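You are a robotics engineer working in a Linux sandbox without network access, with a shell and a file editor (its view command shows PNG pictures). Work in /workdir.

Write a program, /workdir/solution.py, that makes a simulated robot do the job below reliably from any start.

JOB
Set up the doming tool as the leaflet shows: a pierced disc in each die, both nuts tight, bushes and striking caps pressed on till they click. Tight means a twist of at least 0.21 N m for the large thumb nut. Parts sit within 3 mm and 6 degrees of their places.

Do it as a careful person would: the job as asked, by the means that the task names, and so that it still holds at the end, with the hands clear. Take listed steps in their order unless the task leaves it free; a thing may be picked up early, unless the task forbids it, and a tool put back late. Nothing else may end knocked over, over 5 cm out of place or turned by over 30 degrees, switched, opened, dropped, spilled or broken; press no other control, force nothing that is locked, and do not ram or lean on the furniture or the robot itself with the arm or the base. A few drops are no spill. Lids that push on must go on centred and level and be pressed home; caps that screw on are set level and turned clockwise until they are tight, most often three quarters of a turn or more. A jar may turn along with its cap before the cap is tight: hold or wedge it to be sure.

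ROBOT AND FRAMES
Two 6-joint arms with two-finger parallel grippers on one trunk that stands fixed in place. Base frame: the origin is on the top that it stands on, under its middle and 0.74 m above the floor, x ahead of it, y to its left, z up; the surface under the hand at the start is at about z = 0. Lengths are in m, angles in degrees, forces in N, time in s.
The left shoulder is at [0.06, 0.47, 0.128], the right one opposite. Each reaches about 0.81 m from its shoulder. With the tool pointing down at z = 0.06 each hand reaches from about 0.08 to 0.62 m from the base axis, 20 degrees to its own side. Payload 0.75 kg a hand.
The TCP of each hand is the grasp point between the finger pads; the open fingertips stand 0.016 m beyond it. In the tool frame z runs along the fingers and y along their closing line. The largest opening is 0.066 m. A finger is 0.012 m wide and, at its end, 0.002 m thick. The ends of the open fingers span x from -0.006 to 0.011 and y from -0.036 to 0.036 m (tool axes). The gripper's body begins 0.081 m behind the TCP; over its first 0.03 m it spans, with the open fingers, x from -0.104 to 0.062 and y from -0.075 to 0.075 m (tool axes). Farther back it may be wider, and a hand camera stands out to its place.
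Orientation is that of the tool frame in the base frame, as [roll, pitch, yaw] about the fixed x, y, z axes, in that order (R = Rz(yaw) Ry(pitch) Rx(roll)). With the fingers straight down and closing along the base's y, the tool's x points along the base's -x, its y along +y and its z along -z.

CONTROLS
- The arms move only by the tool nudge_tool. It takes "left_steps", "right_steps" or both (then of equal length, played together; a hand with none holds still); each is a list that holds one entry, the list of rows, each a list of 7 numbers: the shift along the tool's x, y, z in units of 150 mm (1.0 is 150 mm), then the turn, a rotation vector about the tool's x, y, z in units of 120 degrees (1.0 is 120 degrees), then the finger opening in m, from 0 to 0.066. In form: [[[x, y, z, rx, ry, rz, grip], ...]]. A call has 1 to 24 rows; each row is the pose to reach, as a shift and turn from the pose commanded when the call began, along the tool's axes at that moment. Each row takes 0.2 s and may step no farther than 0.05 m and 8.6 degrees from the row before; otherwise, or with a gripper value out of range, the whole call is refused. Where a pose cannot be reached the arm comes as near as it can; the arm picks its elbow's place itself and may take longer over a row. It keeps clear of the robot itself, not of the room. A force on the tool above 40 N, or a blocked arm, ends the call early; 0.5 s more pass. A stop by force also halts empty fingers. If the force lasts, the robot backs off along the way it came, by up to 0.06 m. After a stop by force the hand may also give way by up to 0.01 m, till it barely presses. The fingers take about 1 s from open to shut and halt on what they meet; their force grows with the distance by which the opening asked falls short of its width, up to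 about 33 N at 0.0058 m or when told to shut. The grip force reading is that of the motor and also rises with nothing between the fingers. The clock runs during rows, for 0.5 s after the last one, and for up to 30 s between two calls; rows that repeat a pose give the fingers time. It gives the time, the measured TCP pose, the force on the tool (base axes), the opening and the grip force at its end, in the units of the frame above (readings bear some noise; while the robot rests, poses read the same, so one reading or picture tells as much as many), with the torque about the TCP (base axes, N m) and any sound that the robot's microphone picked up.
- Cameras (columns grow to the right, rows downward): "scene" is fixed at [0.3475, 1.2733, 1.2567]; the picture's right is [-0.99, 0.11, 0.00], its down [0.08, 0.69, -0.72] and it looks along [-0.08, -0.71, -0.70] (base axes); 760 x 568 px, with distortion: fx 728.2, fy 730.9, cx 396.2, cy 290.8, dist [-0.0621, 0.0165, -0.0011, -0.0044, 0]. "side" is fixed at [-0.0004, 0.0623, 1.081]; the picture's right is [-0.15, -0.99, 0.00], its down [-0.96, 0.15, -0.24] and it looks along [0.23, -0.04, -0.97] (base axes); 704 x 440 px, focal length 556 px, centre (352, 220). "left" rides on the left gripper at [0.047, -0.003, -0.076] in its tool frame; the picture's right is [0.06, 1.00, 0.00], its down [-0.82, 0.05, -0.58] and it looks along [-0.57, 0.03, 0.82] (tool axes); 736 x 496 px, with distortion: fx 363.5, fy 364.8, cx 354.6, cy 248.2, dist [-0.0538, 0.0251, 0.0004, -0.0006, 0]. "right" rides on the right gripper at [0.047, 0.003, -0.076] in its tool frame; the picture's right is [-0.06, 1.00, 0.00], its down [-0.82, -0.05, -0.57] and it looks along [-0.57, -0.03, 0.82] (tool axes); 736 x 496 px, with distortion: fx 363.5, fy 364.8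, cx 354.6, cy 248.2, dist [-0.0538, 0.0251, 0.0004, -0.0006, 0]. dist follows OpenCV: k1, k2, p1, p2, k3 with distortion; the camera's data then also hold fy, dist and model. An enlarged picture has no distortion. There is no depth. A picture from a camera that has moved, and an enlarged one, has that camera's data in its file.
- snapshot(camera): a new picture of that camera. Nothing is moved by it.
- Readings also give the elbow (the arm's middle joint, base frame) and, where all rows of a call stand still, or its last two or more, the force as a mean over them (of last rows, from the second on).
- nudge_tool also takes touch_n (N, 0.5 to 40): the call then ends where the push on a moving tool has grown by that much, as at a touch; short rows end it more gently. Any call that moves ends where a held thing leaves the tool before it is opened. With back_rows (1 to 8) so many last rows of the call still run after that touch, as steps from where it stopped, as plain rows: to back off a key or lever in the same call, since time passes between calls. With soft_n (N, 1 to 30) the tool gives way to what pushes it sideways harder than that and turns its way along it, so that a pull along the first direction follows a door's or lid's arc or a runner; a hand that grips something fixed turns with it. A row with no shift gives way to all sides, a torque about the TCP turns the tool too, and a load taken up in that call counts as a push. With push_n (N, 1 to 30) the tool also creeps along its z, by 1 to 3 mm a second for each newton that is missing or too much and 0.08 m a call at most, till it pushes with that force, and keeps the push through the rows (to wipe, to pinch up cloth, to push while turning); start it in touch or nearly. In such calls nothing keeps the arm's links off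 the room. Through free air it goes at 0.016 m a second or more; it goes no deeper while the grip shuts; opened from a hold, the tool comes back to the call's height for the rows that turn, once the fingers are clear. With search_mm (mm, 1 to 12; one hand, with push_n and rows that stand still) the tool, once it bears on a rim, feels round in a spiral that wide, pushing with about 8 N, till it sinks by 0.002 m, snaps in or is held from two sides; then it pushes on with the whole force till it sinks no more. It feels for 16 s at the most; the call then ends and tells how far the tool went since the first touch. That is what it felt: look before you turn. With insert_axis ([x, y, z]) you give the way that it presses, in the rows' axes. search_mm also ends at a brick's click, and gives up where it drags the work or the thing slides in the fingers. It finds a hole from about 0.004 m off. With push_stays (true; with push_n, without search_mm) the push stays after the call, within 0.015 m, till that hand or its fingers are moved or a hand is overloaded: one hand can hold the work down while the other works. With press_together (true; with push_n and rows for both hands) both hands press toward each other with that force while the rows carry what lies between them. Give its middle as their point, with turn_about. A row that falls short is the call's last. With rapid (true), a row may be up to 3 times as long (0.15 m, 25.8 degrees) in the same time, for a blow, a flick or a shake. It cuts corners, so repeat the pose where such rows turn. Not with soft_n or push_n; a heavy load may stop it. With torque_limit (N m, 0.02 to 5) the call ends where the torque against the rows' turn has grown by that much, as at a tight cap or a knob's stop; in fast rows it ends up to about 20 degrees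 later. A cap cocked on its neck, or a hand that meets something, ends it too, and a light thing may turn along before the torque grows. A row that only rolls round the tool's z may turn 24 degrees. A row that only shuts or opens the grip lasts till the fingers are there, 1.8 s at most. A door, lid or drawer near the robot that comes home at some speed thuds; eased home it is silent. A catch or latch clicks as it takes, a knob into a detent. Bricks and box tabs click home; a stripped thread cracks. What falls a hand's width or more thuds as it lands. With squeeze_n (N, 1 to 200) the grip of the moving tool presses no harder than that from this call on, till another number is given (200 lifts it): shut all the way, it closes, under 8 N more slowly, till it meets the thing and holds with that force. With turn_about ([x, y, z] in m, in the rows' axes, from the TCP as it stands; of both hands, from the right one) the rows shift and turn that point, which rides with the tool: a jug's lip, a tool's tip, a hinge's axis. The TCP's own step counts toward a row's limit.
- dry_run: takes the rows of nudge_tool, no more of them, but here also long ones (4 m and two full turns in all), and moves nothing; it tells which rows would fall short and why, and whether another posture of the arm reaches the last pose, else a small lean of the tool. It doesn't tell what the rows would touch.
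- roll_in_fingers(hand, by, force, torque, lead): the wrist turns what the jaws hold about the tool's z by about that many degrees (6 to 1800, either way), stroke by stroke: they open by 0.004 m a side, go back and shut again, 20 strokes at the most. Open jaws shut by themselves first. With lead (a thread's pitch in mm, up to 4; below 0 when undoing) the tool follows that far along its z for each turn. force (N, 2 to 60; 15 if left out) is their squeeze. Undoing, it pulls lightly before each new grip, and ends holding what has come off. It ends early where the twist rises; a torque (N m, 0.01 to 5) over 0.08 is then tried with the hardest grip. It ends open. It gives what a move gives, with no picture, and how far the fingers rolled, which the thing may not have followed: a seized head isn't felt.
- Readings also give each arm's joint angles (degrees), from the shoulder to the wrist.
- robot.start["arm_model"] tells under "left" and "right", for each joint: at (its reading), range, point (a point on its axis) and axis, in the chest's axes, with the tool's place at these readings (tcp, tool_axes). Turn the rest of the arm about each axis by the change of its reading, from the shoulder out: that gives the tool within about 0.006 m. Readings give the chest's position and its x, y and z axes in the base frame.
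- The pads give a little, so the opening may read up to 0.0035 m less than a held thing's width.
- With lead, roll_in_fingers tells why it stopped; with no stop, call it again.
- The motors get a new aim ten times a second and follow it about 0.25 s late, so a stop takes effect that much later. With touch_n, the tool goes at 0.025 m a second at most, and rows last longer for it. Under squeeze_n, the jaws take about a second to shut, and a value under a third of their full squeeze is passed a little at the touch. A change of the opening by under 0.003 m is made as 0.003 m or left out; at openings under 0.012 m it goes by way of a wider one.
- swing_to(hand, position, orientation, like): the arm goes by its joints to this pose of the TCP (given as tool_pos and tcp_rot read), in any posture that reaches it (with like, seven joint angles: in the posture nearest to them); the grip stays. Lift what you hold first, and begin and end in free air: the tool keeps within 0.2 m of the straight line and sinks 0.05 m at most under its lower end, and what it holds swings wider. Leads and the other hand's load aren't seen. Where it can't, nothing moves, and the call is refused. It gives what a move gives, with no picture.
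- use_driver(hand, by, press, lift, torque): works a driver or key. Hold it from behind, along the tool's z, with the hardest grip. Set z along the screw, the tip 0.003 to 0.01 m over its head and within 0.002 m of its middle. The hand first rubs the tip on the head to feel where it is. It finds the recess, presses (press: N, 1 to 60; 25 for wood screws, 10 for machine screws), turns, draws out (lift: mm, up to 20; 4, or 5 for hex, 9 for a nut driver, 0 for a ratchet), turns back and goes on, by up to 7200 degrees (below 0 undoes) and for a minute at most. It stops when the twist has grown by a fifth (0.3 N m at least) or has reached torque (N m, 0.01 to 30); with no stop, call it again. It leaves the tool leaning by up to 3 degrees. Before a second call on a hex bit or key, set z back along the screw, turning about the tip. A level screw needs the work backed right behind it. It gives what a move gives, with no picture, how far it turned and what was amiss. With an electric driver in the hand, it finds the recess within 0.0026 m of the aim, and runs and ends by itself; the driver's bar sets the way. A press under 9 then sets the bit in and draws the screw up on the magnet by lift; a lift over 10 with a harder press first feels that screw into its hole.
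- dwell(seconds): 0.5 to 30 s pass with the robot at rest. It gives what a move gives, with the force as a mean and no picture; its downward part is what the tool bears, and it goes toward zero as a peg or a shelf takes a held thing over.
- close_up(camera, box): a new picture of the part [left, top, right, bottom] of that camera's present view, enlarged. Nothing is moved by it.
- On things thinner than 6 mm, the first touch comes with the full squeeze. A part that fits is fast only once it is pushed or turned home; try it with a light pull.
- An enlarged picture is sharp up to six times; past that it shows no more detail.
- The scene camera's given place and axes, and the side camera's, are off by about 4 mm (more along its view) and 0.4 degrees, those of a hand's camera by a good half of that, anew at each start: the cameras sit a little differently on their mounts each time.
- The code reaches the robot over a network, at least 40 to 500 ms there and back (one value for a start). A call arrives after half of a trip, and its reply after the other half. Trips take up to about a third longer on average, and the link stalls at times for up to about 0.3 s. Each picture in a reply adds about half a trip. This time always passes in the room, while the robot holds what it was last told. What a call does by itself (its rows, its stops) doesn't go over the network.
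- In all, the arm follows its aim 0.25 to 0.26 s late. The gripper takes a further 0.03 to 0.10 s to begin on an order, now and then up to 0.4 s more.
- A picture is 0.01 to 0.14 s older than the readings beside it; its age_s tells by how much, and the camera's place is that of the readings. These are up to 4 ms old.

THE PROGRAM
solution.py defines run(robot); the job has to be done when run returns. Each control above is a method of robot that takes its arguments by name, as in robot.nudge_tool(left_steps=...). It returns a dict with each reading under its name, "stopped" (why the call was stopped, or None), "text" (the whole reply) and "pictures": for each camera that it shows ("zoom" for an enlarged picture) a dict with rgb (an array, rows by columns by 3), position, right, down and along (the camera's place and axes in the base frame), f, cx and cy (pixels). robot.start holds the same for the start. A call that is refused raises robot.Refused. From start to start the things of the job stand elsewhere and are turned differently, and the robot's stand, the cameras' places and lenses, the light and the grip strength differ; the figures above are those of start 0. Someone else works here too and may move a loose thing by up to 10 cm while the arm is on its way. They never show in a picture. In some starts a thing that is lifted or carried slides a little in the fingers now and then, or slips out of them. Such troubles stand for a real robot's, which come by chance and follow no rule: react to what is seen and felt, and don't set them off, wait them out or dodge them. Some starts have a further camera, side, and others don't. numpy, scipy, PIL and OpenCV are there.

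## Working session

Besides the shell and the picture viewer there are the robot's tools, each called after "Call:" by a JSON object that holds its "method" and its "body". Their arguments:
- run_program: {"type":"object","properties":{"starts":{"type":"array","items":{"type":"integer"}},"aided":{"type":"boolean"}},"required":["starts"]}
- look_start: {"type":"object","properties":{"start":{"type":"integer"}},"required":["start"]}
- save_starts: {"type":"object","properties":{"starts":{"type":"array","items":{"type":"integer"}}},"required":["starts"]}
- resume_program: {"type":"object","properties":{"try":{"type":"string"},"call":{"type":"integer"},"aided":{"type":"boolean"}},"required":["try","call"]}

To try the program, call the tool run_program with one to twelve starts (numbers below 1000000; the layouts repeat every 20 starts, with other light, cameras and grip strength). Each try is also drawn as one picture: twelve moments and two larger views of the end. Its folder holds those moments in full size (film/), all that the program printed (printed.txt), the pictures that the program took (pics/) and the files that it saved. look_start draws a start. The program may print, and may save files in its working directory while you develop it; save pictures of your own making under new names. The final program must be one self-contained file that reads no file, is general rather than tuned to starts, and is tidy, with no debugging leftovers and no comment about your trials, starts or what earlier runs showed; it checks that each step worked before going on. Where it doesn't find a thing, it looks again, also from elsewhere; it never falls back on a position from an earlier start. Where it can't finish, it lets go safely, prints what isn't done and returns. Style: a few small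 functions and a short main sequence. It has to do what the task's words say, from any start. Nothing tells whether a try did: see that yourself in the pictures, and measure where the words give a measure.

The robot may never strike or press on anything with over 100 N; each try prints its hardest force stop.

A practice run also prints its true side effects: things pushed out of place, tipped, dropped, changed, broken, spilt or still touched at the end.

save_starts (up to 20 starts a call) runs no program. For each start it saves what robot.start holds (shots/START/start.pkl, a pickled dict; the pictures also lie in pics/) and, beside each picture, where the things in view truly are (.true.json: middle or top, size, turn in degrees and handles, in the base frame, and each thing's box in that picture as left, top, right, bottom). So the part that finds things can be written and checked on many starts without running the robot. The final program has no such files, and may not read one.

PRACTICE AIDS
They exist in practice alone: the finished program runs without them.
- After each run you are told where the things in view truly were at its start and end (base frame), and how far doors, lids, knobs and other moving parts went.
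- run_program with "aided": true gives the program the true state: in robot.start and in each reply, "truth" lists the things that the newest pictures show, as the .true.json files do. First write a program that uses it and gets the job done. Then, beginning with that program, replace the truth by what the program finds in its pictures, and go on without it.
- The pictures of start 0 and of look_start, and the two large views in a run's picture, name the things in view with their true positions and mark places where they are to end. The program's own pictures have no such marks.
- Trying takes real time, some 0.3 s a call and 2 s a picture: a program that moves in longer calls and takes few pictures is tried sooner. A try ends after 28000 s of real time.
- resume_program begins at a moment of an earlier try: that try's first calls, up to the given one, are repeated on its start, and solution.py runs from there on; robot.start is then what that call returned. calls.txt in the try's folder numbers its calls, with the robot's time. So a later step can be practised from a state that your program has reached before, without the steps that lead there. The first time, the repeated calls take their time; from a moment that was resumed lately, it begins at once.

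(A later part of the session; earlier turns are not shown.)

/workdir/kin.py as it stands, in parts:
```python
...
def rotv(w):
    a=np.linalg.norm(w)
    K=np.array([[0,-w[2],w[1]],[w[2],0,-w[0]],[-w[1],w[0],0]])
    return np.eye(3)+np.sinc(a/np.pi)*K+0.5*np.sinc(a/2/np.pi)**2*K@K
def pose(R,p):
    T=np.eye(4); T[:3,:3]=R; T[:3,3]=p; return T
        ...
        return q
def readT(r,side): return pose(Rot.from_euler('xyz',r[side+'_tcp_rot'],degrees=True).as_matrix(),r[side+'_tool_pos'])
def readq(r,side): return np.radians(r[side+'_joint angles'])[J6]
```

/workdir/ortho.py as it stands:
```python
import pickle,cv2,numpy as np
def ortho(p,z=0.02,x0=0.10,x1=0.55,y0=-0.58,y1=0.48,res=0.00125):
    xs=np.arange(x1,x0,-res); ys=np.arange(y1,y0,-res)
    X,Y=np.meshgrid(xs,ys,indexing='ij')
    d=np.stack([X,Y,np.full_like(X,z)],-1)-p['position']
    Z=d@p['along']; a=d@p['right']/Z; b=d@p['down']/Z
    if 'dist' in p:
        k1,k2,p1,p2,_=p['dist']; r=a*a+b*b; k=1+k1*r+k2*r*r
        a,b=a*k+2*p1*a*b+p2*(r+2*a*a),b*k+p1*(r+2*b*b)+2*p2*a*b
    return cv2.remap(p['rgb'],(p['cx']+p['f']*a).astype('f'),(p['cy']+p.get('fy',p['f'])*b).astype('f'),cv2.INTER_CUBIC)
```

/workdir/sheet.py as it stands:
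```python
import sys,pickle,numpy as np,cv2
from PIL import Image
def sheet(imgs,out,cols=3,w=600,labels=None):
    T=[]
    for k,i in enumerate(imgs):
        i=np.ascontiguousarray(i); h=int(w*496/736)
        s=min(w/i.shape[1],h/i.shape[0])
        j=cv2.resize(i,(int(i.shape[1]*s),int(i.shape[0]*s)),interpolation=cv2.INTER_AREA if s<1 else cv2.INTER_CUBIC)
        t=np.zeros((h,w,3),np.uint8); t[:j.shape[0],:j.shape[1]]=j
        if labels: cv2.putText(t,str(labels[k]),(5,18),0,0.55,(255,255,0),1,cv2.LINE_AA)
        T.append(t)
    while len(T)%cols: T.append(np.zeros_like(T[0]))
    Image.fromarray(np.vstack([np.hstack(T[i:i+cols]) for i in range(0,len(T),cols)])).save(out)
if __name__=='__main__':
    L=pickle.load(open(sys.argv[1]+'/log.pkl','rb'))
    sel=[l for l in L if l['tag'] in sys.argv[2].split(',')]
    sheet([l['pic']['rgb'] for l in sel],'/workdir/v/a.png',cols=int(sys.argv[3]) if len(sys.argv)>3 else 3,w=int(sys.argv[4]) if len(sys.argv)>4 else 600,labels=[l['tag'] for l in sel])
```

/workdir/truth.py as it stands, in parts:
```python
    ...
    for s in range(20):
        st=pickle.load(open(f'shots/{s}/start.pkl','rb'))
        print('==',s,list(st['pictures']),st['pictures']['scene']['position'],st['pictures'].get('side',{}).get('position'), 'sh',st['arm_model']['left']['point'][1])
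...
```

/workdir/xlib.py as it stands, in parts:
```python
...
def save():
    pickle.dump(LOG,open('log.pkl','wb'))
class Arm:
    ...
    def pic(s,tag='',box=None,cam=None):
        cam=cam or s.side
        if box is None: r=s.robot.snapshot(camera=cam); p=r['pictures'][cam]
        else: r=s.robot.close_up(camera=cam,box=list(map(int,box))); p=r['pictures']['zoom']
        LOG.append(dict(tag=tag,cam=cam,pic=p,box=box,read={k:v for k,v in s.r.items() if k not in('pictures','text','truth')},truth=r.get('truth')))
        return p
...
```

View /workdir/v/b.png

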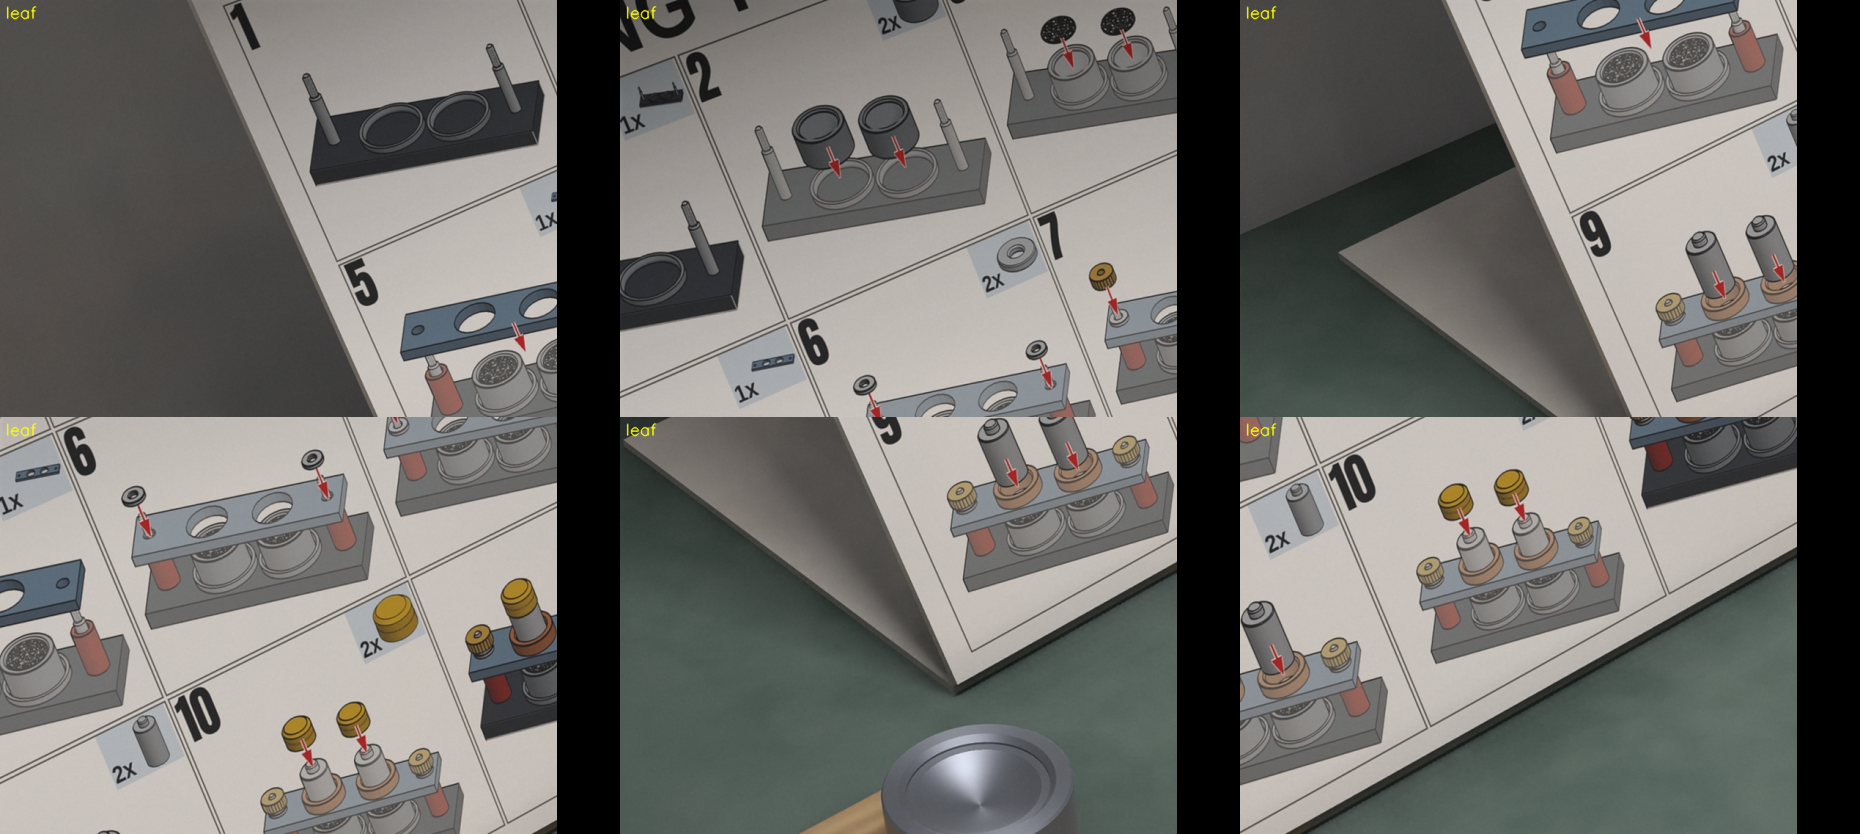

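View /workdir/v/a.png

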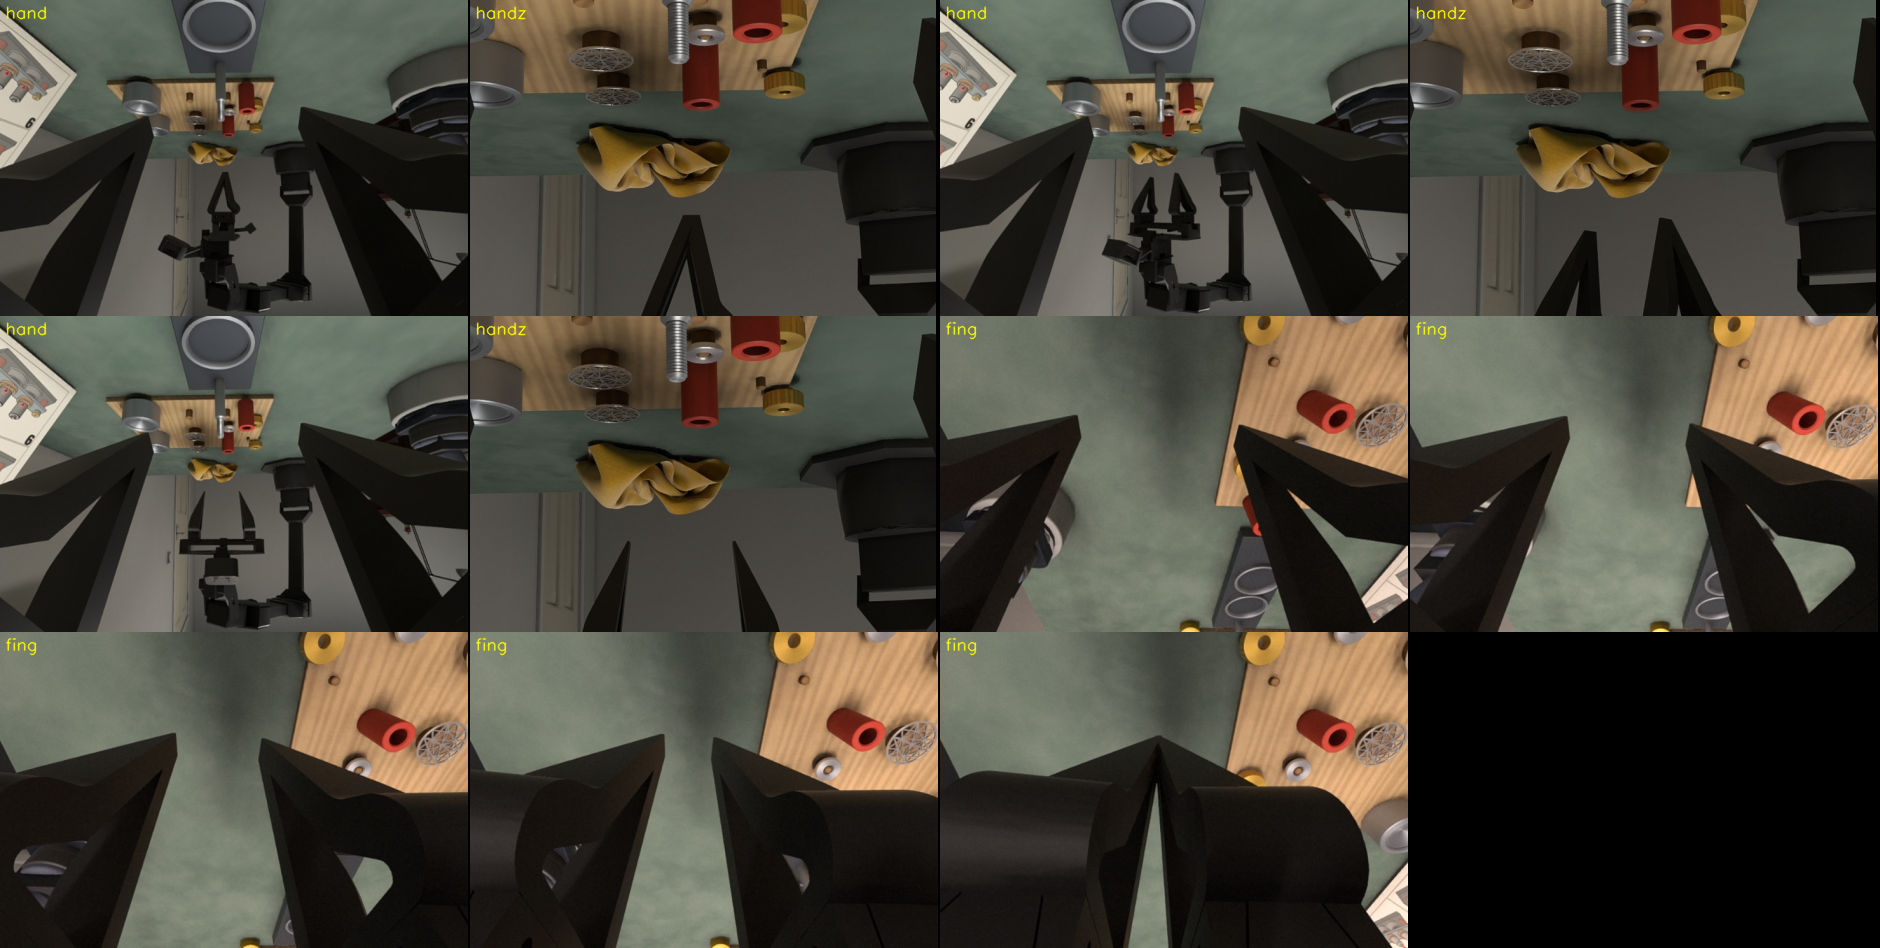

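```bash
cd /workdir; python3 - <<'E'
import pickle,numpy as np,cv2
from kin import *
from PIL import Image
L=pickle.load(open('runs/005_start10/log.pkl','rb'))
def proj(p,P):
    d=P-p['position']; Z=d@p['along']; a=d@p['right']/Z; b=d@p['down']/Z
    if 'dist' in p:
        k1,k2,p1,p2,_=p['dist']; r=a*a+b*b; k=1+k1*r+k2*r*r
        a,b=a*k+2*p1*a*b+p2*(r+2*a*a),b*k+p1*(r+2*b*b)+2*p2*a*b
    return (p['cx']+p['f']*a).astype('f'),(p['cy']+p.get('fy',p['f'])*b).astype('f')
H=[l for l in L if l['tag']=='hand']
O=[]
for l,ax,off in ((H[0],0,0),(H[2],1,0)):
    T=readT(l['read'],'left')
    a=np.arange(-0.13,0.13,0.0004); z=np.arange(-0.24,0.05,0.0004)
    A,Z=np.meshgrid(a,z)
    P=np.zeros(A.shape+(3,)); P[...,ax]=A; P[...,2]=Z
    o=cv2.remap(l['pic']['rgb'],*proj(l['pic'],P@T[:3,:3].T+T[:3,3]),cv2.INTER_CUBIC)
    o=np.clip((o/255.)**0.6*300,0,255).astype(np.uint8).copy()
    for k in range(-120,121,20): u=int((k/1000+0.13)/0.0004); cv2.line(o,(u,0),(u,999),(255,0,0),1); cv2.putText(o,str(k),(u,12),0,.4,(255,255,0))
    for k in range(-240,50,20): u=int((k/1000+0.24)/0.0004); cv2.line(o,(0,u),(999,u),(255,0,0),1); cv2.putText(o,str(k),(0,u),0,.4,(255,255,0))
    O.append(o)
Image.fromarray(np.hstack(O)).save('v/a.png')
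F=[l for l in L if l['tag']=='fing']
O=[np.clip((l['pic']['rgb']/255.)**0.5*330,0,255).astype(np.uint8).copy() for l in (F[0],F[2],F[3],F[4])]
for o in O:
    for k in range(0,736,50): cv2.line(o,(k,0),(k,999),(255,0,0),1); cv2.putText(o,str(k),(k,12),0,.4,(255,255,0))
    for k in range(0,496,50): cv2.line(o,(0,k),(999,k),(255,0,0),1); cv2.putText(o,str(k),(0,k),0,.4,(255,255,0))
Image.fromarray(np.vstack([np.hstack(O[:2]),np.hstack(O[2:])])).save('v/b.png')
l=F[0];T=readT(l['read'],'left');p=l['pic']
print({k:v for k,v in p.items() if k!='rgb'})
print(np.linalg.inv(T)@pose(np.array([p['right'],p['down'],p['along']]).T,p['position']))
for s in range(20):
    st=pickle.load(open(f'shots/{s}/start.pkl','rb'))
    for side in ('left','right'):
        p=st['pictures'][side]; M=np.linalg.inv(readT(st,side))@pose(np.array([p['right'],p['down'],p['along']]).T,p['position'])
        if s<6 or s==19: print(s,side,(M[:3,3]*1000).round(1),M[:3,2].round(3),M[:3,0].round(3),p['f'],p['cx'],p['cy'],p['rgb'].shape,st[side+'_tool_pos'],st[side+'_tcp_rot'],st[side+'_joint angles'])
E
```

```text
{'position': array([0.1485, 0.195 , 0.2186]), 'right': array([ 0.9982,  0.0597, -0.0059]), 'down': array([ 0.0529, -0.8296,  0.5559]), 'along': array([ 0.0283, -0.5552, -0.8312]), 'f': 363.5, 'cx': 354.6, 'cy': 248.2, 'fy': 364.8, 'dist': array([-0.0538,  0.0251,  0.0004, -0.0006,  0.    ]), 'model': 'radial', 'age_s': 0.039}
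[[ 6.12924260e-02 -8.16681013e-01 -5.73864583e-01  4.66176739e-02]
 [ 9.98120871e-01  5.03352534e-02  3.49816519e-02 -2.90442389e-03]
 [ 3.24305012e-04 -5.74941620e-01  8.18166911e-01 -7.53433262e-02]
 [ 0.00000000e+00  0.00000000e+00  0.00000000e+00  1.00000000e+00]]
0 left [ 47.5  -3.  -75.1] [-0.576  0.034  0.817] [0.06  0.998 0.001] 363.5 354.6 248.2 (496, 736, 3) [0.2992, 0.1899, 0.2812] [179.1, -0.8, 179.9] [49.5, 3.6, 0.0, 75.5, 0.1, 102.2, 49.4]
0 right [ 46.9   3.8 -75.2] [-0.575 -0.035  0.817] [-0.06   0.998  0.001] 363.5 354.6 248.2 (496, 736, 3) [0.3473, -0.0544, 0.2392] [-179.0, -0.8, -179.4] [55.3, 37.7, 0.0, 30.8, 0.1, 112.8, 54.7]
1 left [ 46.7  -3.1 -75.4] [-0.572  0.035  0.819] [ 0.061  0.998 -0.001] 363.5 354.6 248.2 (496, 736, 3) [0.3197, 0.1511, 0.2402] [179.0, -0.8, 179.8] [50.8, 11.4, 0.0, 72.9, 0.0, 97.0, 50.6]
1 right [ 47.5   2.6 -75.2] [-0.572 -0.033  0.819] [-0.058  0.998 -0.   ] 363.5 354.6 248.2 (496, 736, 3) [0.3075, -0.1741, 0.2836] [-179.2, -0.8, -179.6] [50.1, 7.2, 0.0, 70.2, 0.1, 103.7, 49.6]
2 left [ 47.4  -2.5 -75.5] [-0.574  0.035  0.818] [ 0.061  0.998 -0.   ] 363.5 354.6 248.2 (496, 736, 3) [0.3319, 0.121, 0.2398] [179.0, -0.8, 179.7] [52.1, 18.2, 0.0, 63.1, 0.1, 100.0, 51.7]
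2 right [ 46.4   3.3 -75.5] [-0.574 -0.034  0.818] [-0.059  0.998  0.   ] 363.5 354.6 248.2 (496, 736, 3) [0.329, -0.1242, 0.2403] [-179.1, -0.8, -179.5] [52.1, 17.2, 0.0, 64.5, 0.1, 99.5, 51.5]
3 left [ 46.9  -2.6 -75.5] [-0.574  0.035  0.818] [ 0.06   0.998 -0.001] 363.5 354.6 248.2 (496, 736, 3) [0.3429, 0.0846, 0.2393] [178.9, -0.8, 179.7] [53.7, 27.6, 0.0, 48.4, 0.1, 105.4, 53.4]
3 right [ 46.8   2.  -75.5] [-0.574 -0.034  0.818] [-0.06   0.998 -0.   ] 363.5 354.6 248.2 (496, 736, 3) [0.3486, -0.2307, 0.2413] [-179.3, -0.9, -179.8] [39.7, 3.8, 0.0, 82.8, 0.0, 94.6, 39.4]
4 left [ 46.9  -3.5 -75.2] [-0.574  0.033  0.818] [ 0.058  0.998 -0.   ] 363.5 354.6 248.2 (496, 736, 3) [0.3356, 0.1107, 0.2618] [179.0, -0.8, 179.7] [52.5, 22.1, 0.0, 52.9, 0.0, 106.4, 52.2]
4 right [ 47.9   3.2 -75.4] [-0.573 -0.037  0.819] [-0.063  0.998  0.001] 363.5 354.6 248.2 (496, 736, 3) [0.3004, -0.1854, 0.2414] [-179.2, -0.6, -179.7] [49.8, 3.3, 0.0, 83.5, 0.0, 94.3, 49.6]
5 left [ 46.6  -2.4 -75.2] [-0.574  0.035  0.818] [ 0.059  0.998 -0.001] 363.5 354.6 248.2 (496, 736, 3) [0.3673, 0.3554, 0.242] [179.6, -1.0, 179.9] [20.5, -5.2, 0.0, 93.4, 0.0, 93.0, 20.3]
5 right [ 46.8   2.  -75.4] [-0.574 -0.034  0.818] [-0.06   0.998 -0.   ] 363.5 354.6 248.2 (496, 736, 3) [0.3949, -0.4698, 0.2024] [180.0, -1.0, 179.7] [0.0, -3.7, 0.0, 99.3, 0.0, 85.5, 0.3]
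19 left [ 47.1  -2.5 -75.3] [-0.575  0.034  0.817] [0.059 0.998 0.   ] 363.5 354.6 248.2 (496, 736, 3) [0.3186, 0.1536, 0.2406] [179.0, -0.8, 179.8] [50.7, 10.8, 0.0, 73.7, 0.0, 96.8, 50.5]
19 right [ 46.8   2.8 -75.6] [-0.576 -0.035  0.817] [-0.062  0.998 -0.001] 363.5 354.6 248.2 (496, 736, 3) [0.3326, -0.1149, 0.2403] [-179.1, -0.7, -179.5] [52.5, 19.2, 0.0, 61.5, 0.0, 100.4, 52.0]
```

View /workdir/v/a.png

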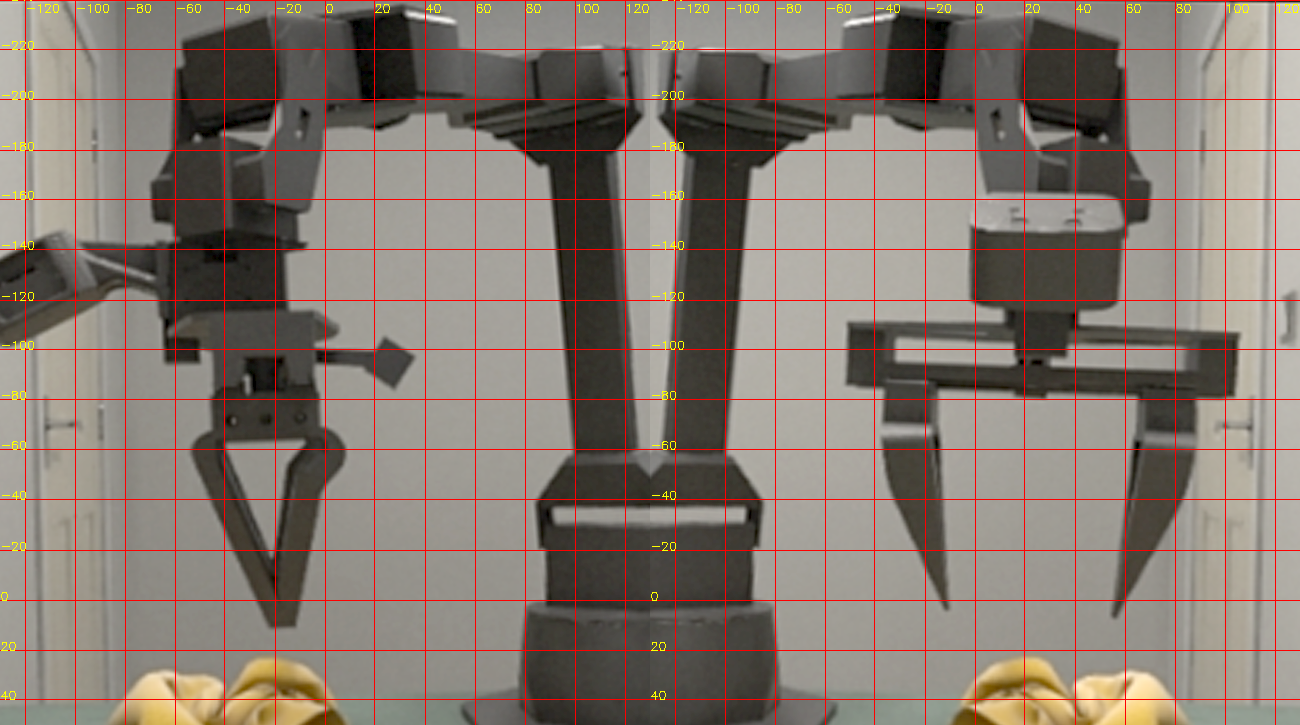

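View /workdir/v/b.png

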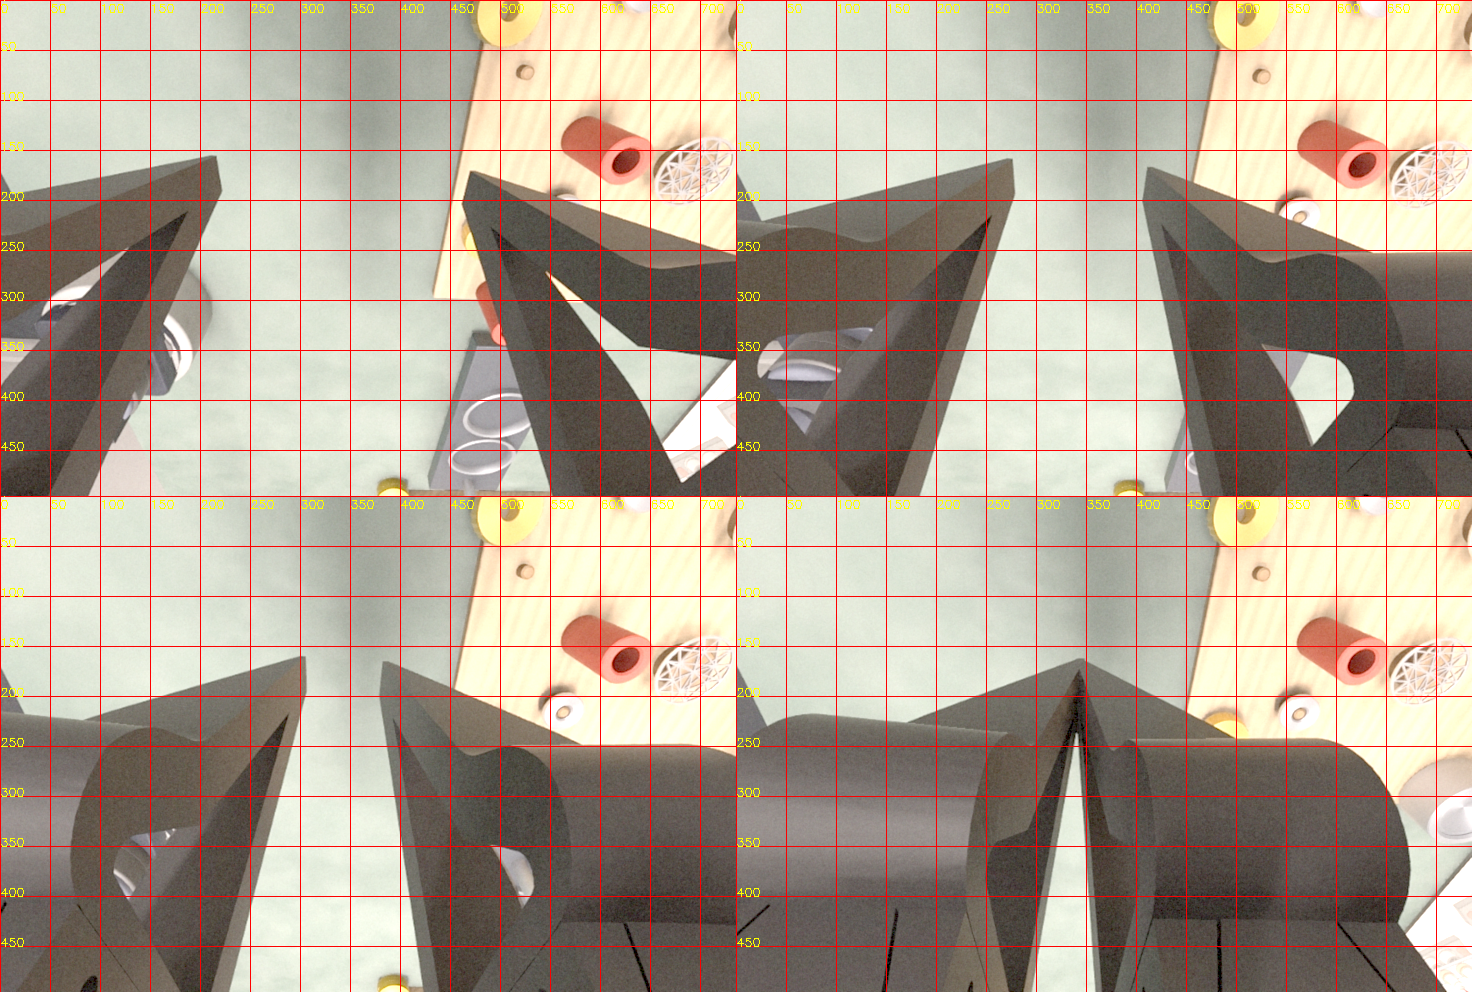

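```bash
cd /workdir; python3 - <<'E'
import pickle,numpy as np,cv2
from ortho import ortho
from PIL import Image
L=pickle.load(open('runs/004_start0/log.pkl','rb'))
Z=[l for l in L if l['tag']=='sidez']
O=[]
for l,(y0,y1) in ((Z[1],(0.13,0.41)),(Z[2],(-0.42,-0.12))):
    x0,x1=0.19,0.49;res=0.0004
    o=ortho(l['pic'],0.009,x0,x1,y0,y1,res).copy()
    I=np.log(o+4.);m=((I[...,0]-I[...,1]>0.05)&(I[...,2]-I[...,1]<-0.08)&(I[...,2]-I[...,1]>-0.45)).astype(np.uint8)
    for k in range(int(y0*100),int(y1*100)+1,2): u=int((y1-k/100)/res); cv2.line(o,(u,0),(u,999),(255,0,255),1); cv2.putText(o,str(k),(u,12),0,.4,(255,255,0))
    for k in range(20,49,2): u=int((x1-k/100)/res); cv2.line(o,(0,u),(999,u),(255,0,255),1); cv2.putText(o,str(k),(0,u),0,.4,(255,255,0))
    O.append(o)
Image.fromarray(np.hstack(O)).save('v/a.png')
E
```

```text
(no output)
```

View /workdir/v/a.png

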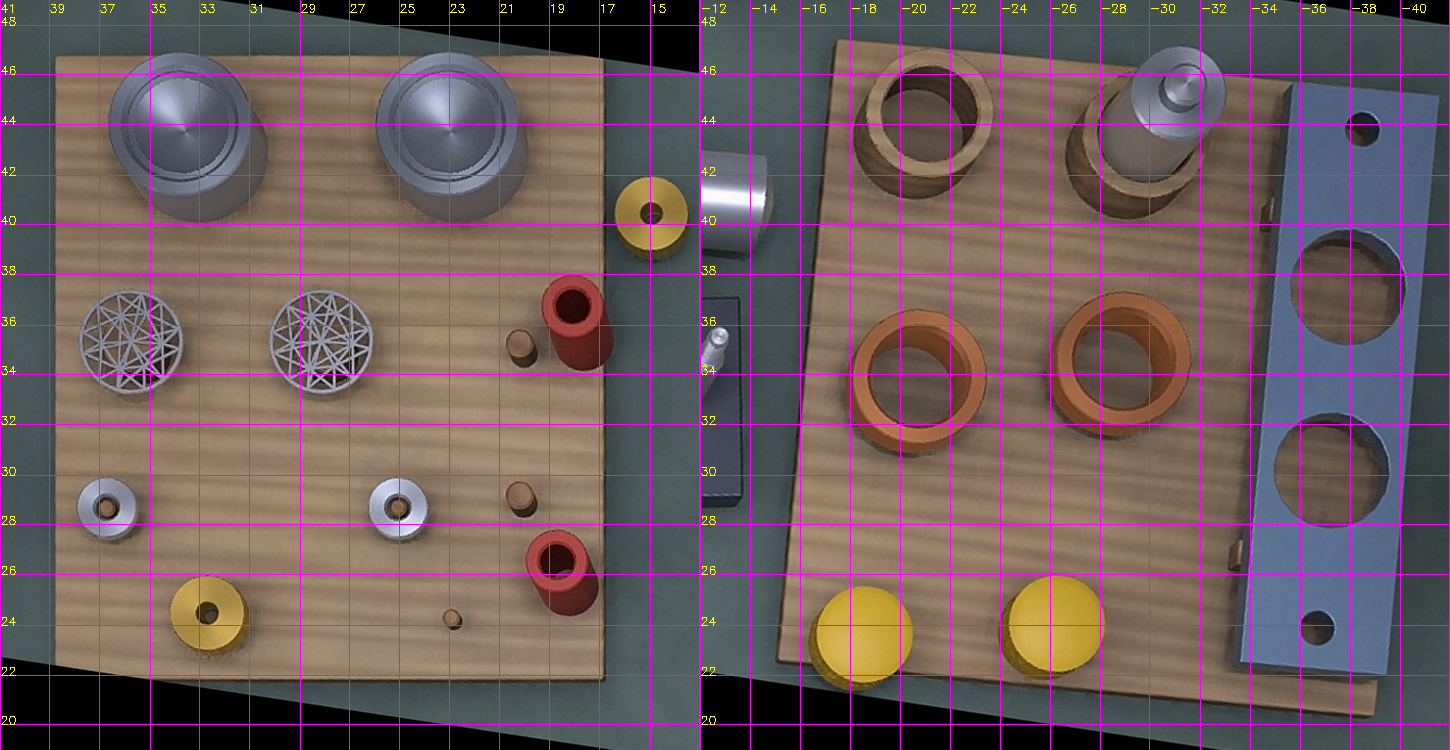

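```bash
mkdir -p /workdir/src; cd /workdir; cat > core0.py <<'E'
"""first vision core, used for measuring"""
import numpy as np, cv2
from scipy.spatial.transform import Rotation as Rot
from kin import *
inv=np.linalg.inv
def unit(v): return v/np.maximum(np.linalg.norm(v,axis=-1,keepdims=True),1e-12)
def xf(T,P): return P@T[:3,:3].T+T[:3,3]
def flat(x,y,z,yaw): return pose(rotv([0,0,yaw]),[x,y,z])
def twist(w,c):
    R=rotv(w[3:]); return pose(R,c+w[:3]-R@c)
class Pic:
    def __init__(s,p):
        s.rgb=p['rgb']; s.h,s.w=s.rgb.shape[:2]
        s.f=np.array([p['f'],p.get('fy',p['f'])]); s.c=np.array([p['cx'],p['cy']]); s.dist=p.get('dist',np.zeros(5))
        s.T=pose(Rot.from_matrix(np.array([p['right'],p['down'],p['along']]).T).as_matrix(),p['position']); s.T0=s.T.copy()
        I=np.log(cv2.GaussianBlur(s.rgb.astype(np.float32),(0,0),0.8)+6)
        s.F=np.dstack([I.mean(-1),2.5*(I[...,0]-I[...,1]),2.0*(I[...,2]-I[...,1])])
    def proj(s,P,T=None):
        T=s.T if T is None else T
        C=(P-T[:3,3])@T[:3,:3]; n=C[...,:2]/np.maximum(C[...,2:],1e-3)
        k1,k2,p1,p2,_=s.dist; a,b=n[...,0],n[...,1]; r=a*a+b*b; k=1+k1*r+k2*r*r
        return np.stack([a*k+2*p1*a*b+p2*(r+2*a*a),b*k+p1*(r+2*b*b)+2*p2*a*b],-1)*s.f+s.c-OFF
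    def at(s,img,uv):
        uv=uv.astype(np.float32); sh=uv.shape[:-1]; uv=uv.reshape(len(uv),-1,2)
        return cv2.remap(img,uv,None,cv2.INTER_LINEAR,borderMode=cv2.BORDER_REPLICATE).reshape(sh+img.shape[2:])
OFF=0.5
def lathe(prof,x=0,y=0): return ('l',x/1000,y/1000,np.array(prof,float)/1000)
def box(a,b,z0,z1,holes=()): return ('b',a/2000,b/2000,z0/1000,z1/1000,np.array(holes,float).reshape(-1,2)/1000)
def samples(shape,eye,n=48):
    P=[];Tn=[];N=[]
    a=(np.arange(n)+.5)*2*np.pi/n; rad=np.c_[np.cos(a),np.sin(a),0*a]; tan=np.c_[-np.sin(a),np.cos(a),0*a]; up=np.array([0,0,1.])
    def rim(c,r,z,nr,nz): P.append(c+rad*r+up*z); Tn.append(tan); N.append(rad*nr+up*nz)
    def line(p,q,nm,k): t=(np.arange(k)[:,None]+.5)/k; P.append(p+(q-p)*t); Tn.append(np.tile(unit(q-p),(k,1))); N.append(np.tile(nm,(k,1)))
    for s in shape:
        if s[0]=='l':
            c=np.array([s[1],s[2],0]); pr=s[3]; d=unit(np.roll(pr,-1,0)-pr); nm=np.c_[d[:,1],-d[:,0]]; vn=unit(nm+np.roll(nm,1,0))
            for (r,z),v in zip(pr,vn):
                if r>0: rim(c,r,z,*v)
            e=(eye-c)[:2]; b=np.arctan2(e[1],e[0])
            for (r,z),(r1,z1),v in zip(pr,np.roll(pr,-1,0),nm):
                if v[0]>0.99:
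                    h=np.arccos(min(1,r/np.linalg.norm(e)))
                    for g in (b+h,b-h):
                        u=np.array([np.cos(g),np.sin(g),0]); line(c+u*r+up*z,c+u*r1+up*z1,u,10)
        else:
            _,A,B,z0,z1,holes=s; K=np.array([[-A,-B,0],[A,-B,0],[A,B,0],[-A,B,0]])
            for z,sg in ((z0,-1),(z1,1)):
                for p,q in zip(K,np.roll(K,-1,0)): line(p+up*z,q+up*z,unit(unit(p+q)+sg*up),40)
                for x,r in holes: rim(np.array([x,0,0]),r,z,-.7,.7*sg)
    return np.vstack(P),np.vstack(Tn),np.vstack(N)
def blocks(shape,o,P):
    d=P-o; hit=np.zeros(len(P),bool)
    with np.errstate(all='ignore'):
      for s in shape:
        if s[0]=='l':
            oo=o-[s[1],s[2],0]; pr=s[3]
            for (r,z),(r1,z1) in zip(pr,np.roll(pr,-1,0)):
                if r==0 and r1==0: continue
                if abs(z1-z)<1e-7:
                    t=(z-oo[2])/d[:,2]; rr=np.hypot(oo[0]+t*d[:,0],oo[1]+t*d[:,1]); hit|=(t>0)&(t<1)&((rr-r)*(rr-r1)<0); continue
                k=(r1-r)/(z1-z); r0=r+k*(oo[2]-z); g=k*d[:,2]
                A=d[:,0]**2+d[:,1]**2-g*g; B=d[:,0]*oo[0]+d[:,1]*oo[1]-g*r0; C=oo[0]**2+oo[1]**2-r0*r0; q=np.sqrt(B*B-A*C)
                for t in ((-B+q)/A,(-B-q)/A):
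                    zz=oo[2]+t*d[:,2]; hit|=(t>0)&(t<1)&((zz-z)*(zz-z1)<0)
        else:
            _,A,B,z0,z1,holes=s; ta=(np.array([-A,-B,z0])-o)/d; tb=(np.array([A,B,z1])-o)/d
            t0=np.maximum(np.minimum(ta,tb).max(1),0); t1=np.minimum(np.maximum(ta,tb).min(1),1); h=t0<t1
            for x,r in holes:
                h&=~np.all([np.hypot(o[0]+t*d[:,0]-x,o[1]+t*d[:,1])<r for t in (t0,t1)],0)
            hit|=h
    return hit
def world_samples(pic,bodies,T=None,vis=True,occ=()):
    T=pic.T if T is None else T
    eye=T[:3,3]; P=[];Tn=[];N=[]
    for sh,B in bodies:
        p,t,n=samples(sh,xf(inv(B),eye)); P.append(xf(B,p)); Tn.append(t@B[:3,:3].T); N.append(n@B[:3,:3].T)
    P,Tn,N=np.vstack(P),np.vstack(Tn),np.vstack(N)
    if not vis: return P,Tn
    uv=pic.proj(P,T); C=(P-eye)@T[:3,:3]
    ok=(uv>4).all(1)&(uv<[pic.w-5,pic.h-5]).all(1)&(C[:,2]>0.02)&(np.abs(C[:,0])<1.3*C[:,2])&(np.abs(C[:,1])<1.0*C[:,2])
    Q=P+N*0.00015
    for sh,B in list(bodies)+list(occ):
        Bi=inv(B); k=np.flatnonzero(ok); ok[k[blocks(sh,xf(Bi,eye),xf(Bi,Q[k]))]]=False
    k=np.flatnonzero(ok&(P[:,2]>-0.01))
    if hasattr(pic,'mask') and len(k): k=k[pic.at(pic.mask,uv[k])==0]
    return P,Tn,k
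def search(pic,P,Tn,reach,sigma):
    uv=pic.proj(P); t=unit(pic.proj(P+Tn*1e-4)-uv); n=np.c_[-t[:,1],t[:,0]]
    d=np.arange(-reach-1,reach+1.01,0.5)
    G=uv[:,None,None]+d[None,:,None,None]*n[:,None,None]+np.array([-2,0,2.])[None,None,:,None]*t[:,None,None]
    S=pic.at(pic.F,G).mean(2); g=np.linalg.norm(S[:,2:]-S[:,:-2],axis=-1); d=d[1:-1]
    peak=(g[:,1:-1]>=g[:,2:])&(g[:,1:-1]>g[:,:-2]); sat=g/(g+0.06)
    sc=np.where(peak,sat[:,1:-1]**2*np.exp(-0.5*(d[1:-1]/sigma)**2),0); j=sc.argmax(1)+1; i=np.arange(len(P))
    a,b,c=g[i,j-1],g[i,j],g[i,j+1]; off=d[j]+0.25*np.clip((a-c)/np.minimum(a-2*b+c,-1e-9),-1,1)
    return uv+off[:,None]*n,n,np.where(sc.max(1)>0,sat[i,j]**2,0),off
def fitcam(pic,bodies,sched=(10,6,4,3,2,2),prior=(0.01,0.05),occ=()):
    W0=np.diag(1/np.repeat(prior,3)**2); x=np.zeros(6)
    for reach in sched:
        P,Tn,k=world_samples(pic,bodies,occ=occ); P,Tn=P[k],Tn[k]
        if len(k)<10: return 0,0,None
        E,n,w,off=search(pic,P,Tn,reach*1.5,reach); c=pic.T[:3,3].copy()
        for _ in range(3):
            res=lambda T:((pic.proj(P,T)-E)*n).sum(1)
            r=res(pic.T); J=np.array([(res(twist(e*1e-6,c)@pic.T)-r)/1e-6 for e in np.eye(6)]).T
            ww=w/(1+(r/(0.35*reach))**2)**2
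            H=J.T@(ww[:,None]*J)+W0
            dx=-np.linalg.solve(H,J.T@(ww*r)+W0@x); x+=dx; pic.T=twist(dx,c)@pic.T
    return np.mean((np.abs(r)<1)*(w>0.15)),len(k),inv(H)
def coarse(pic,bodies,span=36,step=2,rolls=(-.06,-.03,0,.03,.06)):
    P,Tn,k=world_samples(pic,bodies); P,Tn=P[k],Tn[k]
    if len(k)<10: return
    sel=np.random.default_rng(0).permutation(len(P))[:350]; P,Tn=P[sel],Tn[sel]
    Fb=cv2.GaussianBlur(pic.F,(0,0),1.5); gx=cv2.Sobel(Fb,-1,1,0)/8; gy=cv2.Sobel(Fb,-1,0,1)/8
    St=np.dstack([(gx*gx).sum(-1),(gx*gy).sum(-1),(gy*gy).sum(-1)])
    St/=(St[...,0]+St[...,2]+0.03**2)[...,None]
    if hasattr(pic,'mask'): St[pic.mask>0]=0
    best=(-1,None); g=np.arange(-span,span+1,step)/pic.f[0]
    for ro in rolls:
        Ws=np.array([[a,b,ro] for a in g for b in g]); Rs=Rot.from_rotvec(Ws).as_matrix()
        uv0=pic.proj(P); t=unit(pic.proj(P+Tn*1e-4)-uv0); nn=np.c_[t[:,1]**2-t[:,0]**2*.5,-3*t[:,0]*t[:,1],t[:,0]**2-t[:,1]**2*.5]
        C=(P-pic.T[:3,3])@pic.T[:3,:3]
        uv=pic.proj(C[None]@Rs,np.eye(4))
        sc=(pic.at(St,uv)*nn).sum(-1).mean(1); j=sc.argmax()
        if sc[j]>best[0]: best=(sc[j],Rs[j])
    pic.T=pic.T@pose(best[1],[0,0,0])
def draw(pic,bodies,scale=1,gamma=0.7):
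    o=(255*(pic.rgb/255.)**gamma).astype(np.uint8); o=cv2.resize(o,None,fx=scale,fy=scale,interpolation=cv2.INTER_CUBIC)
    P,Tn,k=world_samples(pic,bodies)
    for u,v in (pic.proj(P[k])+.5)*scale-.5: cv2.circle(o,(int(u*16),int(v*16)),14,(0,255,0),-1,cv2.LINE_AA,4)
    return o
def fingermask(pic,side,Tread,opening):
    m=np.zeros((pic.h,pic.w),np.uint8)
    for sg in (-1,1):
        F=np.array([[13,-2,16],[-2,-2,16],[13,4,16],[24,22,-35],[24,2,-35],[-35,1,-50],[-35,25,-50],[30,4,-55],[30,26,-55]])/1000
        F[:,1]=sg*(F[:,1]+opening/2)
        uv=pic.proj(xf(Tread,F),pic.T0) if not pic.dist.any() else ((xf(Tread,F)-pic.T0[:3,3])@pic.T0[:3,:3]); 
        if pic.dist.any(): uv=uv[:,:2]/uv[:,2:]*pic.f*0.98+pic.c
        cv2.fillConvexPoly(m,cv2.convexHull(np.clip(uv,-3e4,3e4).astype(np.int32)),1)
    pic.mask=cv2.dilate(m,np.ones((9,9)))
E
cat > dims0.py <<'E'
from core0 import *
D=dict(bt=16,bl=240,bw=80,rx=36,ro=34.5,rh=22,rc=31,ri=29,rz=19,px=100,pr=6,ps=66,tr=4,tt=91,tc=1,
 Lx=342.5,Ly=277.8,La=0,Ll=250,Lw=220,Rx=338.5,Ry=-281,Ra=-5.2,Rl=250,Rw=240,Bx=328,By=-13,Ba=-89,
 Px=333,Py=-365,Pa=-5.2,pl=228,pw=58,hr=22.4,sr=6.5,hx=36,sx=100,
 dr=28,dh=30,dc=23,ds=21,dz=27.5,dcup=18,d0x=430,d0y=332,d1x=430,d1y=228,
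 cr=20.5,c0x=350,c0y=355,c1x=350,c1y=280,ch=1,cz=23,
 wr=11.75,wc=5.5,wi=4.4,wz=3,w0x=285,w0y=365,w1x=285,w1y=250,
 vr=11.75,vi=6.7,vh=42,v0x=355,v0y=178,v1x=257,v1y=184,
 nr=14.4,ni=4.2,nh=15,n0x=243,n0y=325,n1x=404,n1y=151,
 ur=25.5,ub=22,uf=14,uh=22,uc=20,ui=18.3,uz=20,u0x=334,u0y=-200,u1x=342,u1y=-281,
 kr=19,kh=17,k0x=235,k0y=-180,k1x=239,k1y=-258,
 qr=18,qs=62,qc=1,qp=8,qt=70,qd=1,qn=5,q0x=429,q0y=-288,Hr=25,Hi=19.5,Hh=22,H1x=436.5,H1y=-203.5)
def bodies(D,only=None):
    g=type('o',(),D); B={}
    ring=[(g.ri,g.bt),(g.ro,g.bt),(g.ro,g.rh),(g.rc,g.rh),(g.ri,g.rz)]
    post=[(0,g.bt),(g.pr,g.bt),(g.pr,g.ps),(g.tr,g.ps),(g.tr,g.tt-g.tc),(g.tr-g.tc,g.tt),(0,g.tt)]
    F=lambda x,y,z,a=0:flat(x/1000,y/1000,z/1000,np.radians(a))
    B['bol']=([box(g.bl,g.bw,0,g.bt)]+[lathe(ring,s*g.rx) for s in(-1,1)]+[lathe(post,s*g.px) for s in(-1,1)],F(g.Bx,g.By,0,g.Ba))
    B['L']=([box(g.Ll,g.Lw,0,9)],F(g.Lx,g.Ly,0,g.La)); B['R']=([box(g.Rl,g.Rw,0,9)],F(g.Rx,g.Ry,0,g.Ra))
    B['plate']=([box(g.pl,g.pw,0,10,[(g.hx,g.hr),(-g.hx,g.hr),(g.sx,g.sr),(-g.sx,g.sr)])],F(g.Px,g.Py,21,g.Pa))
    for i in '01':
        at=lambda k,z:F(D[k+i+'x'],D[k+i+'y'],z)
        B['die'+i]=([lathe([(0,0),(g.dr,0),(g.dr,g.dh),(g.dc,g.dh),(g.ds,g.dz),(g.dcup,g.dz),(0,20)])],at('d',9))
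        B['disc'+i]=([lathe([(g.cr-1.2,0),(g.cr,0),(g.cr,g.ch),(g.cr-1.2,g.ch)])],at('c',g.cz))
        B['washer'+i]=([lathe([(g.wi,0),(g.wr,0),(g.wr,4),(g.wc,4),(g.wi,g.wz)])],at('w',19))
        B['sleeve'+i]=([lathe([(g.vi,0),(g.vr,0),(g.vr,g.vh),(g.vi,g.vh)])],at('v',9))
        B['nut'+i]=([lathe([(g.ni,0),(g.nr,0),(g.nr,g.nh),(g.ni,g.nh)])],at('n',9 if i=='0' else 0))
        B['bush'+i]=([lathe([(g.ui,0),(g.ub,0),(g.ub,g.uf),(g.ur,g.uf),(g.ur,g.uh),(g.uc,g.uh),(g.ui,g.uz)])],at('u',9))
        B['cap'+i]=([lathe([(0,0),(g.kr,0),(g.kr,g.kh),(0,19)])],at('k',9))
    B['punch']=([lathe([(0,0),(g.qr,g.qn),(g.qr,g.qs-g.qc),(g.qr-g.qc,g.qs),(g.qp,g.qs),(g.qp,g.qt-g.qd),(g.qp-g.qd,g.qt),(0,g.qt)])],F(g.q0x,g.q0y,9))
    H=[lathe([(g.Hi,0),(g.Hr,0),(g.Hr,g.Hh),(g.Hi,g.Hh)])]
    B['h0']=(H,F(g.q0x,g.q0y,9)); B['h1']=(H,F(g.H1x,g.H1y,9))
    return list(B.values())
E
cat > init0.py <<'E'
import pickle,time
from dims0 import *
from sheet import sheet
L=pickle.load(open('runs/003_start0/log.pkl','rb'))+pickle.load(open('runs/004_start0/log.pkl','rb'))
B=bodies(D); out=[]; t=time.time()
for l in L:
    p=Pic(l['pic']); 
    if l['cam'] in('left','right'):
        Tr=readT(l['read'],l['cam']); fingermask(p,l['cam'],Tr,0.066)
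        if l['box'] is None: coarse(p,B,span=30,step=3)
        else: p.T=out[-1][1].T.copy()
    elif l['box'] is None: continue
    else: coarse(p,B,span=60,step=3,rolls=(0,))
    sc,n,_=fitcam(p,B); out.append((l,p,sc,n))
print(time.time()-t,' '.join('%s:%.2f/%d'%(l['tag'],sc,n) for l,p,sc,n in out))
pickle.dump(out,open('init0.pkl','wb'))
sheet([draw(out[i][1],B) for i in (0,1,12,13,14,22,50,70,-5)],'v/a.png',3,620)
E
python3 init0.py
```

```text
49.146647691726685 die:0.40/463 diez:0.48/231 disc:0.62/545 discz:0.67/175 disclow:0.59/933 disclowz:0.63/561 washer:0.58/720 washerz:0.65/236 nut:0.54/371 nutz:0.63/181 post:0.56/912 postz:0.55/404 bolster:0.59/650 bolsterz:0.60/378 bush:0.37/474 bushz:0.35/216 cap:0.56/586 capz:0.69/99 punchlying:0.75/104 punchlyingz:0.97/33 punch:0.64/628 punchz:0.60/398 plate:0.67/1743 platez:0.68/336 s:0.59/932 h:0.61/888 h:0.58/868 h:0.62/865 h:0.60/862 h:0.59/875 h:0.61/869 h:0.59/867 h:0.62/883 h:0.59/937 h:0.56/936 h:0.58/933 h:0.54/931 h:0.58/920 h:0.60/900 h:0.61/888 h:0.60/870 h:0.60/865 h:0.61/858 h:0.59/851 h:0.59/848 r:0.56/1203 r:0.54/1373 r:0.53/1398 r:0.57/1463 r:0.61/2849 r:0.73/152 r:0.54/1421 r:0.56/2437 r:0.67/814 r:0.68/2161 r:0.88/52 r:0.69/557 r:0.65/1236 r:0.00/0 r:0.57/2808 r:0.71/1059 r:0.59/2803 r:0.63/496 r:0.63/1761 r:0.58/352 r:0.00/0 r:0.71/405 s:0.62/726 r:0.62/969 r:0.51/294 r:0.65/1694 r:0.59/2242 r:0.61/1156 r:0.62/680 r:0.59/2433 r:0.66/1812 r:0.71/388 r:0.64/928 r:0.63/1197 r:0.57/1025 r:0.61/831 r:0.66/1781 r:0.68/1064 r:0.68/1631 r:0.61/1209 r:0.65/2174 r:0.59/1317 r:0.69/1828 r:0.56/634 r:0.66/1214 sidez:0.65/952 sidez:0.72/2155 sidez:0.61/2060 scenez:0.53/745 scenez:0.65/1939 scenez:0.53/1899
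```

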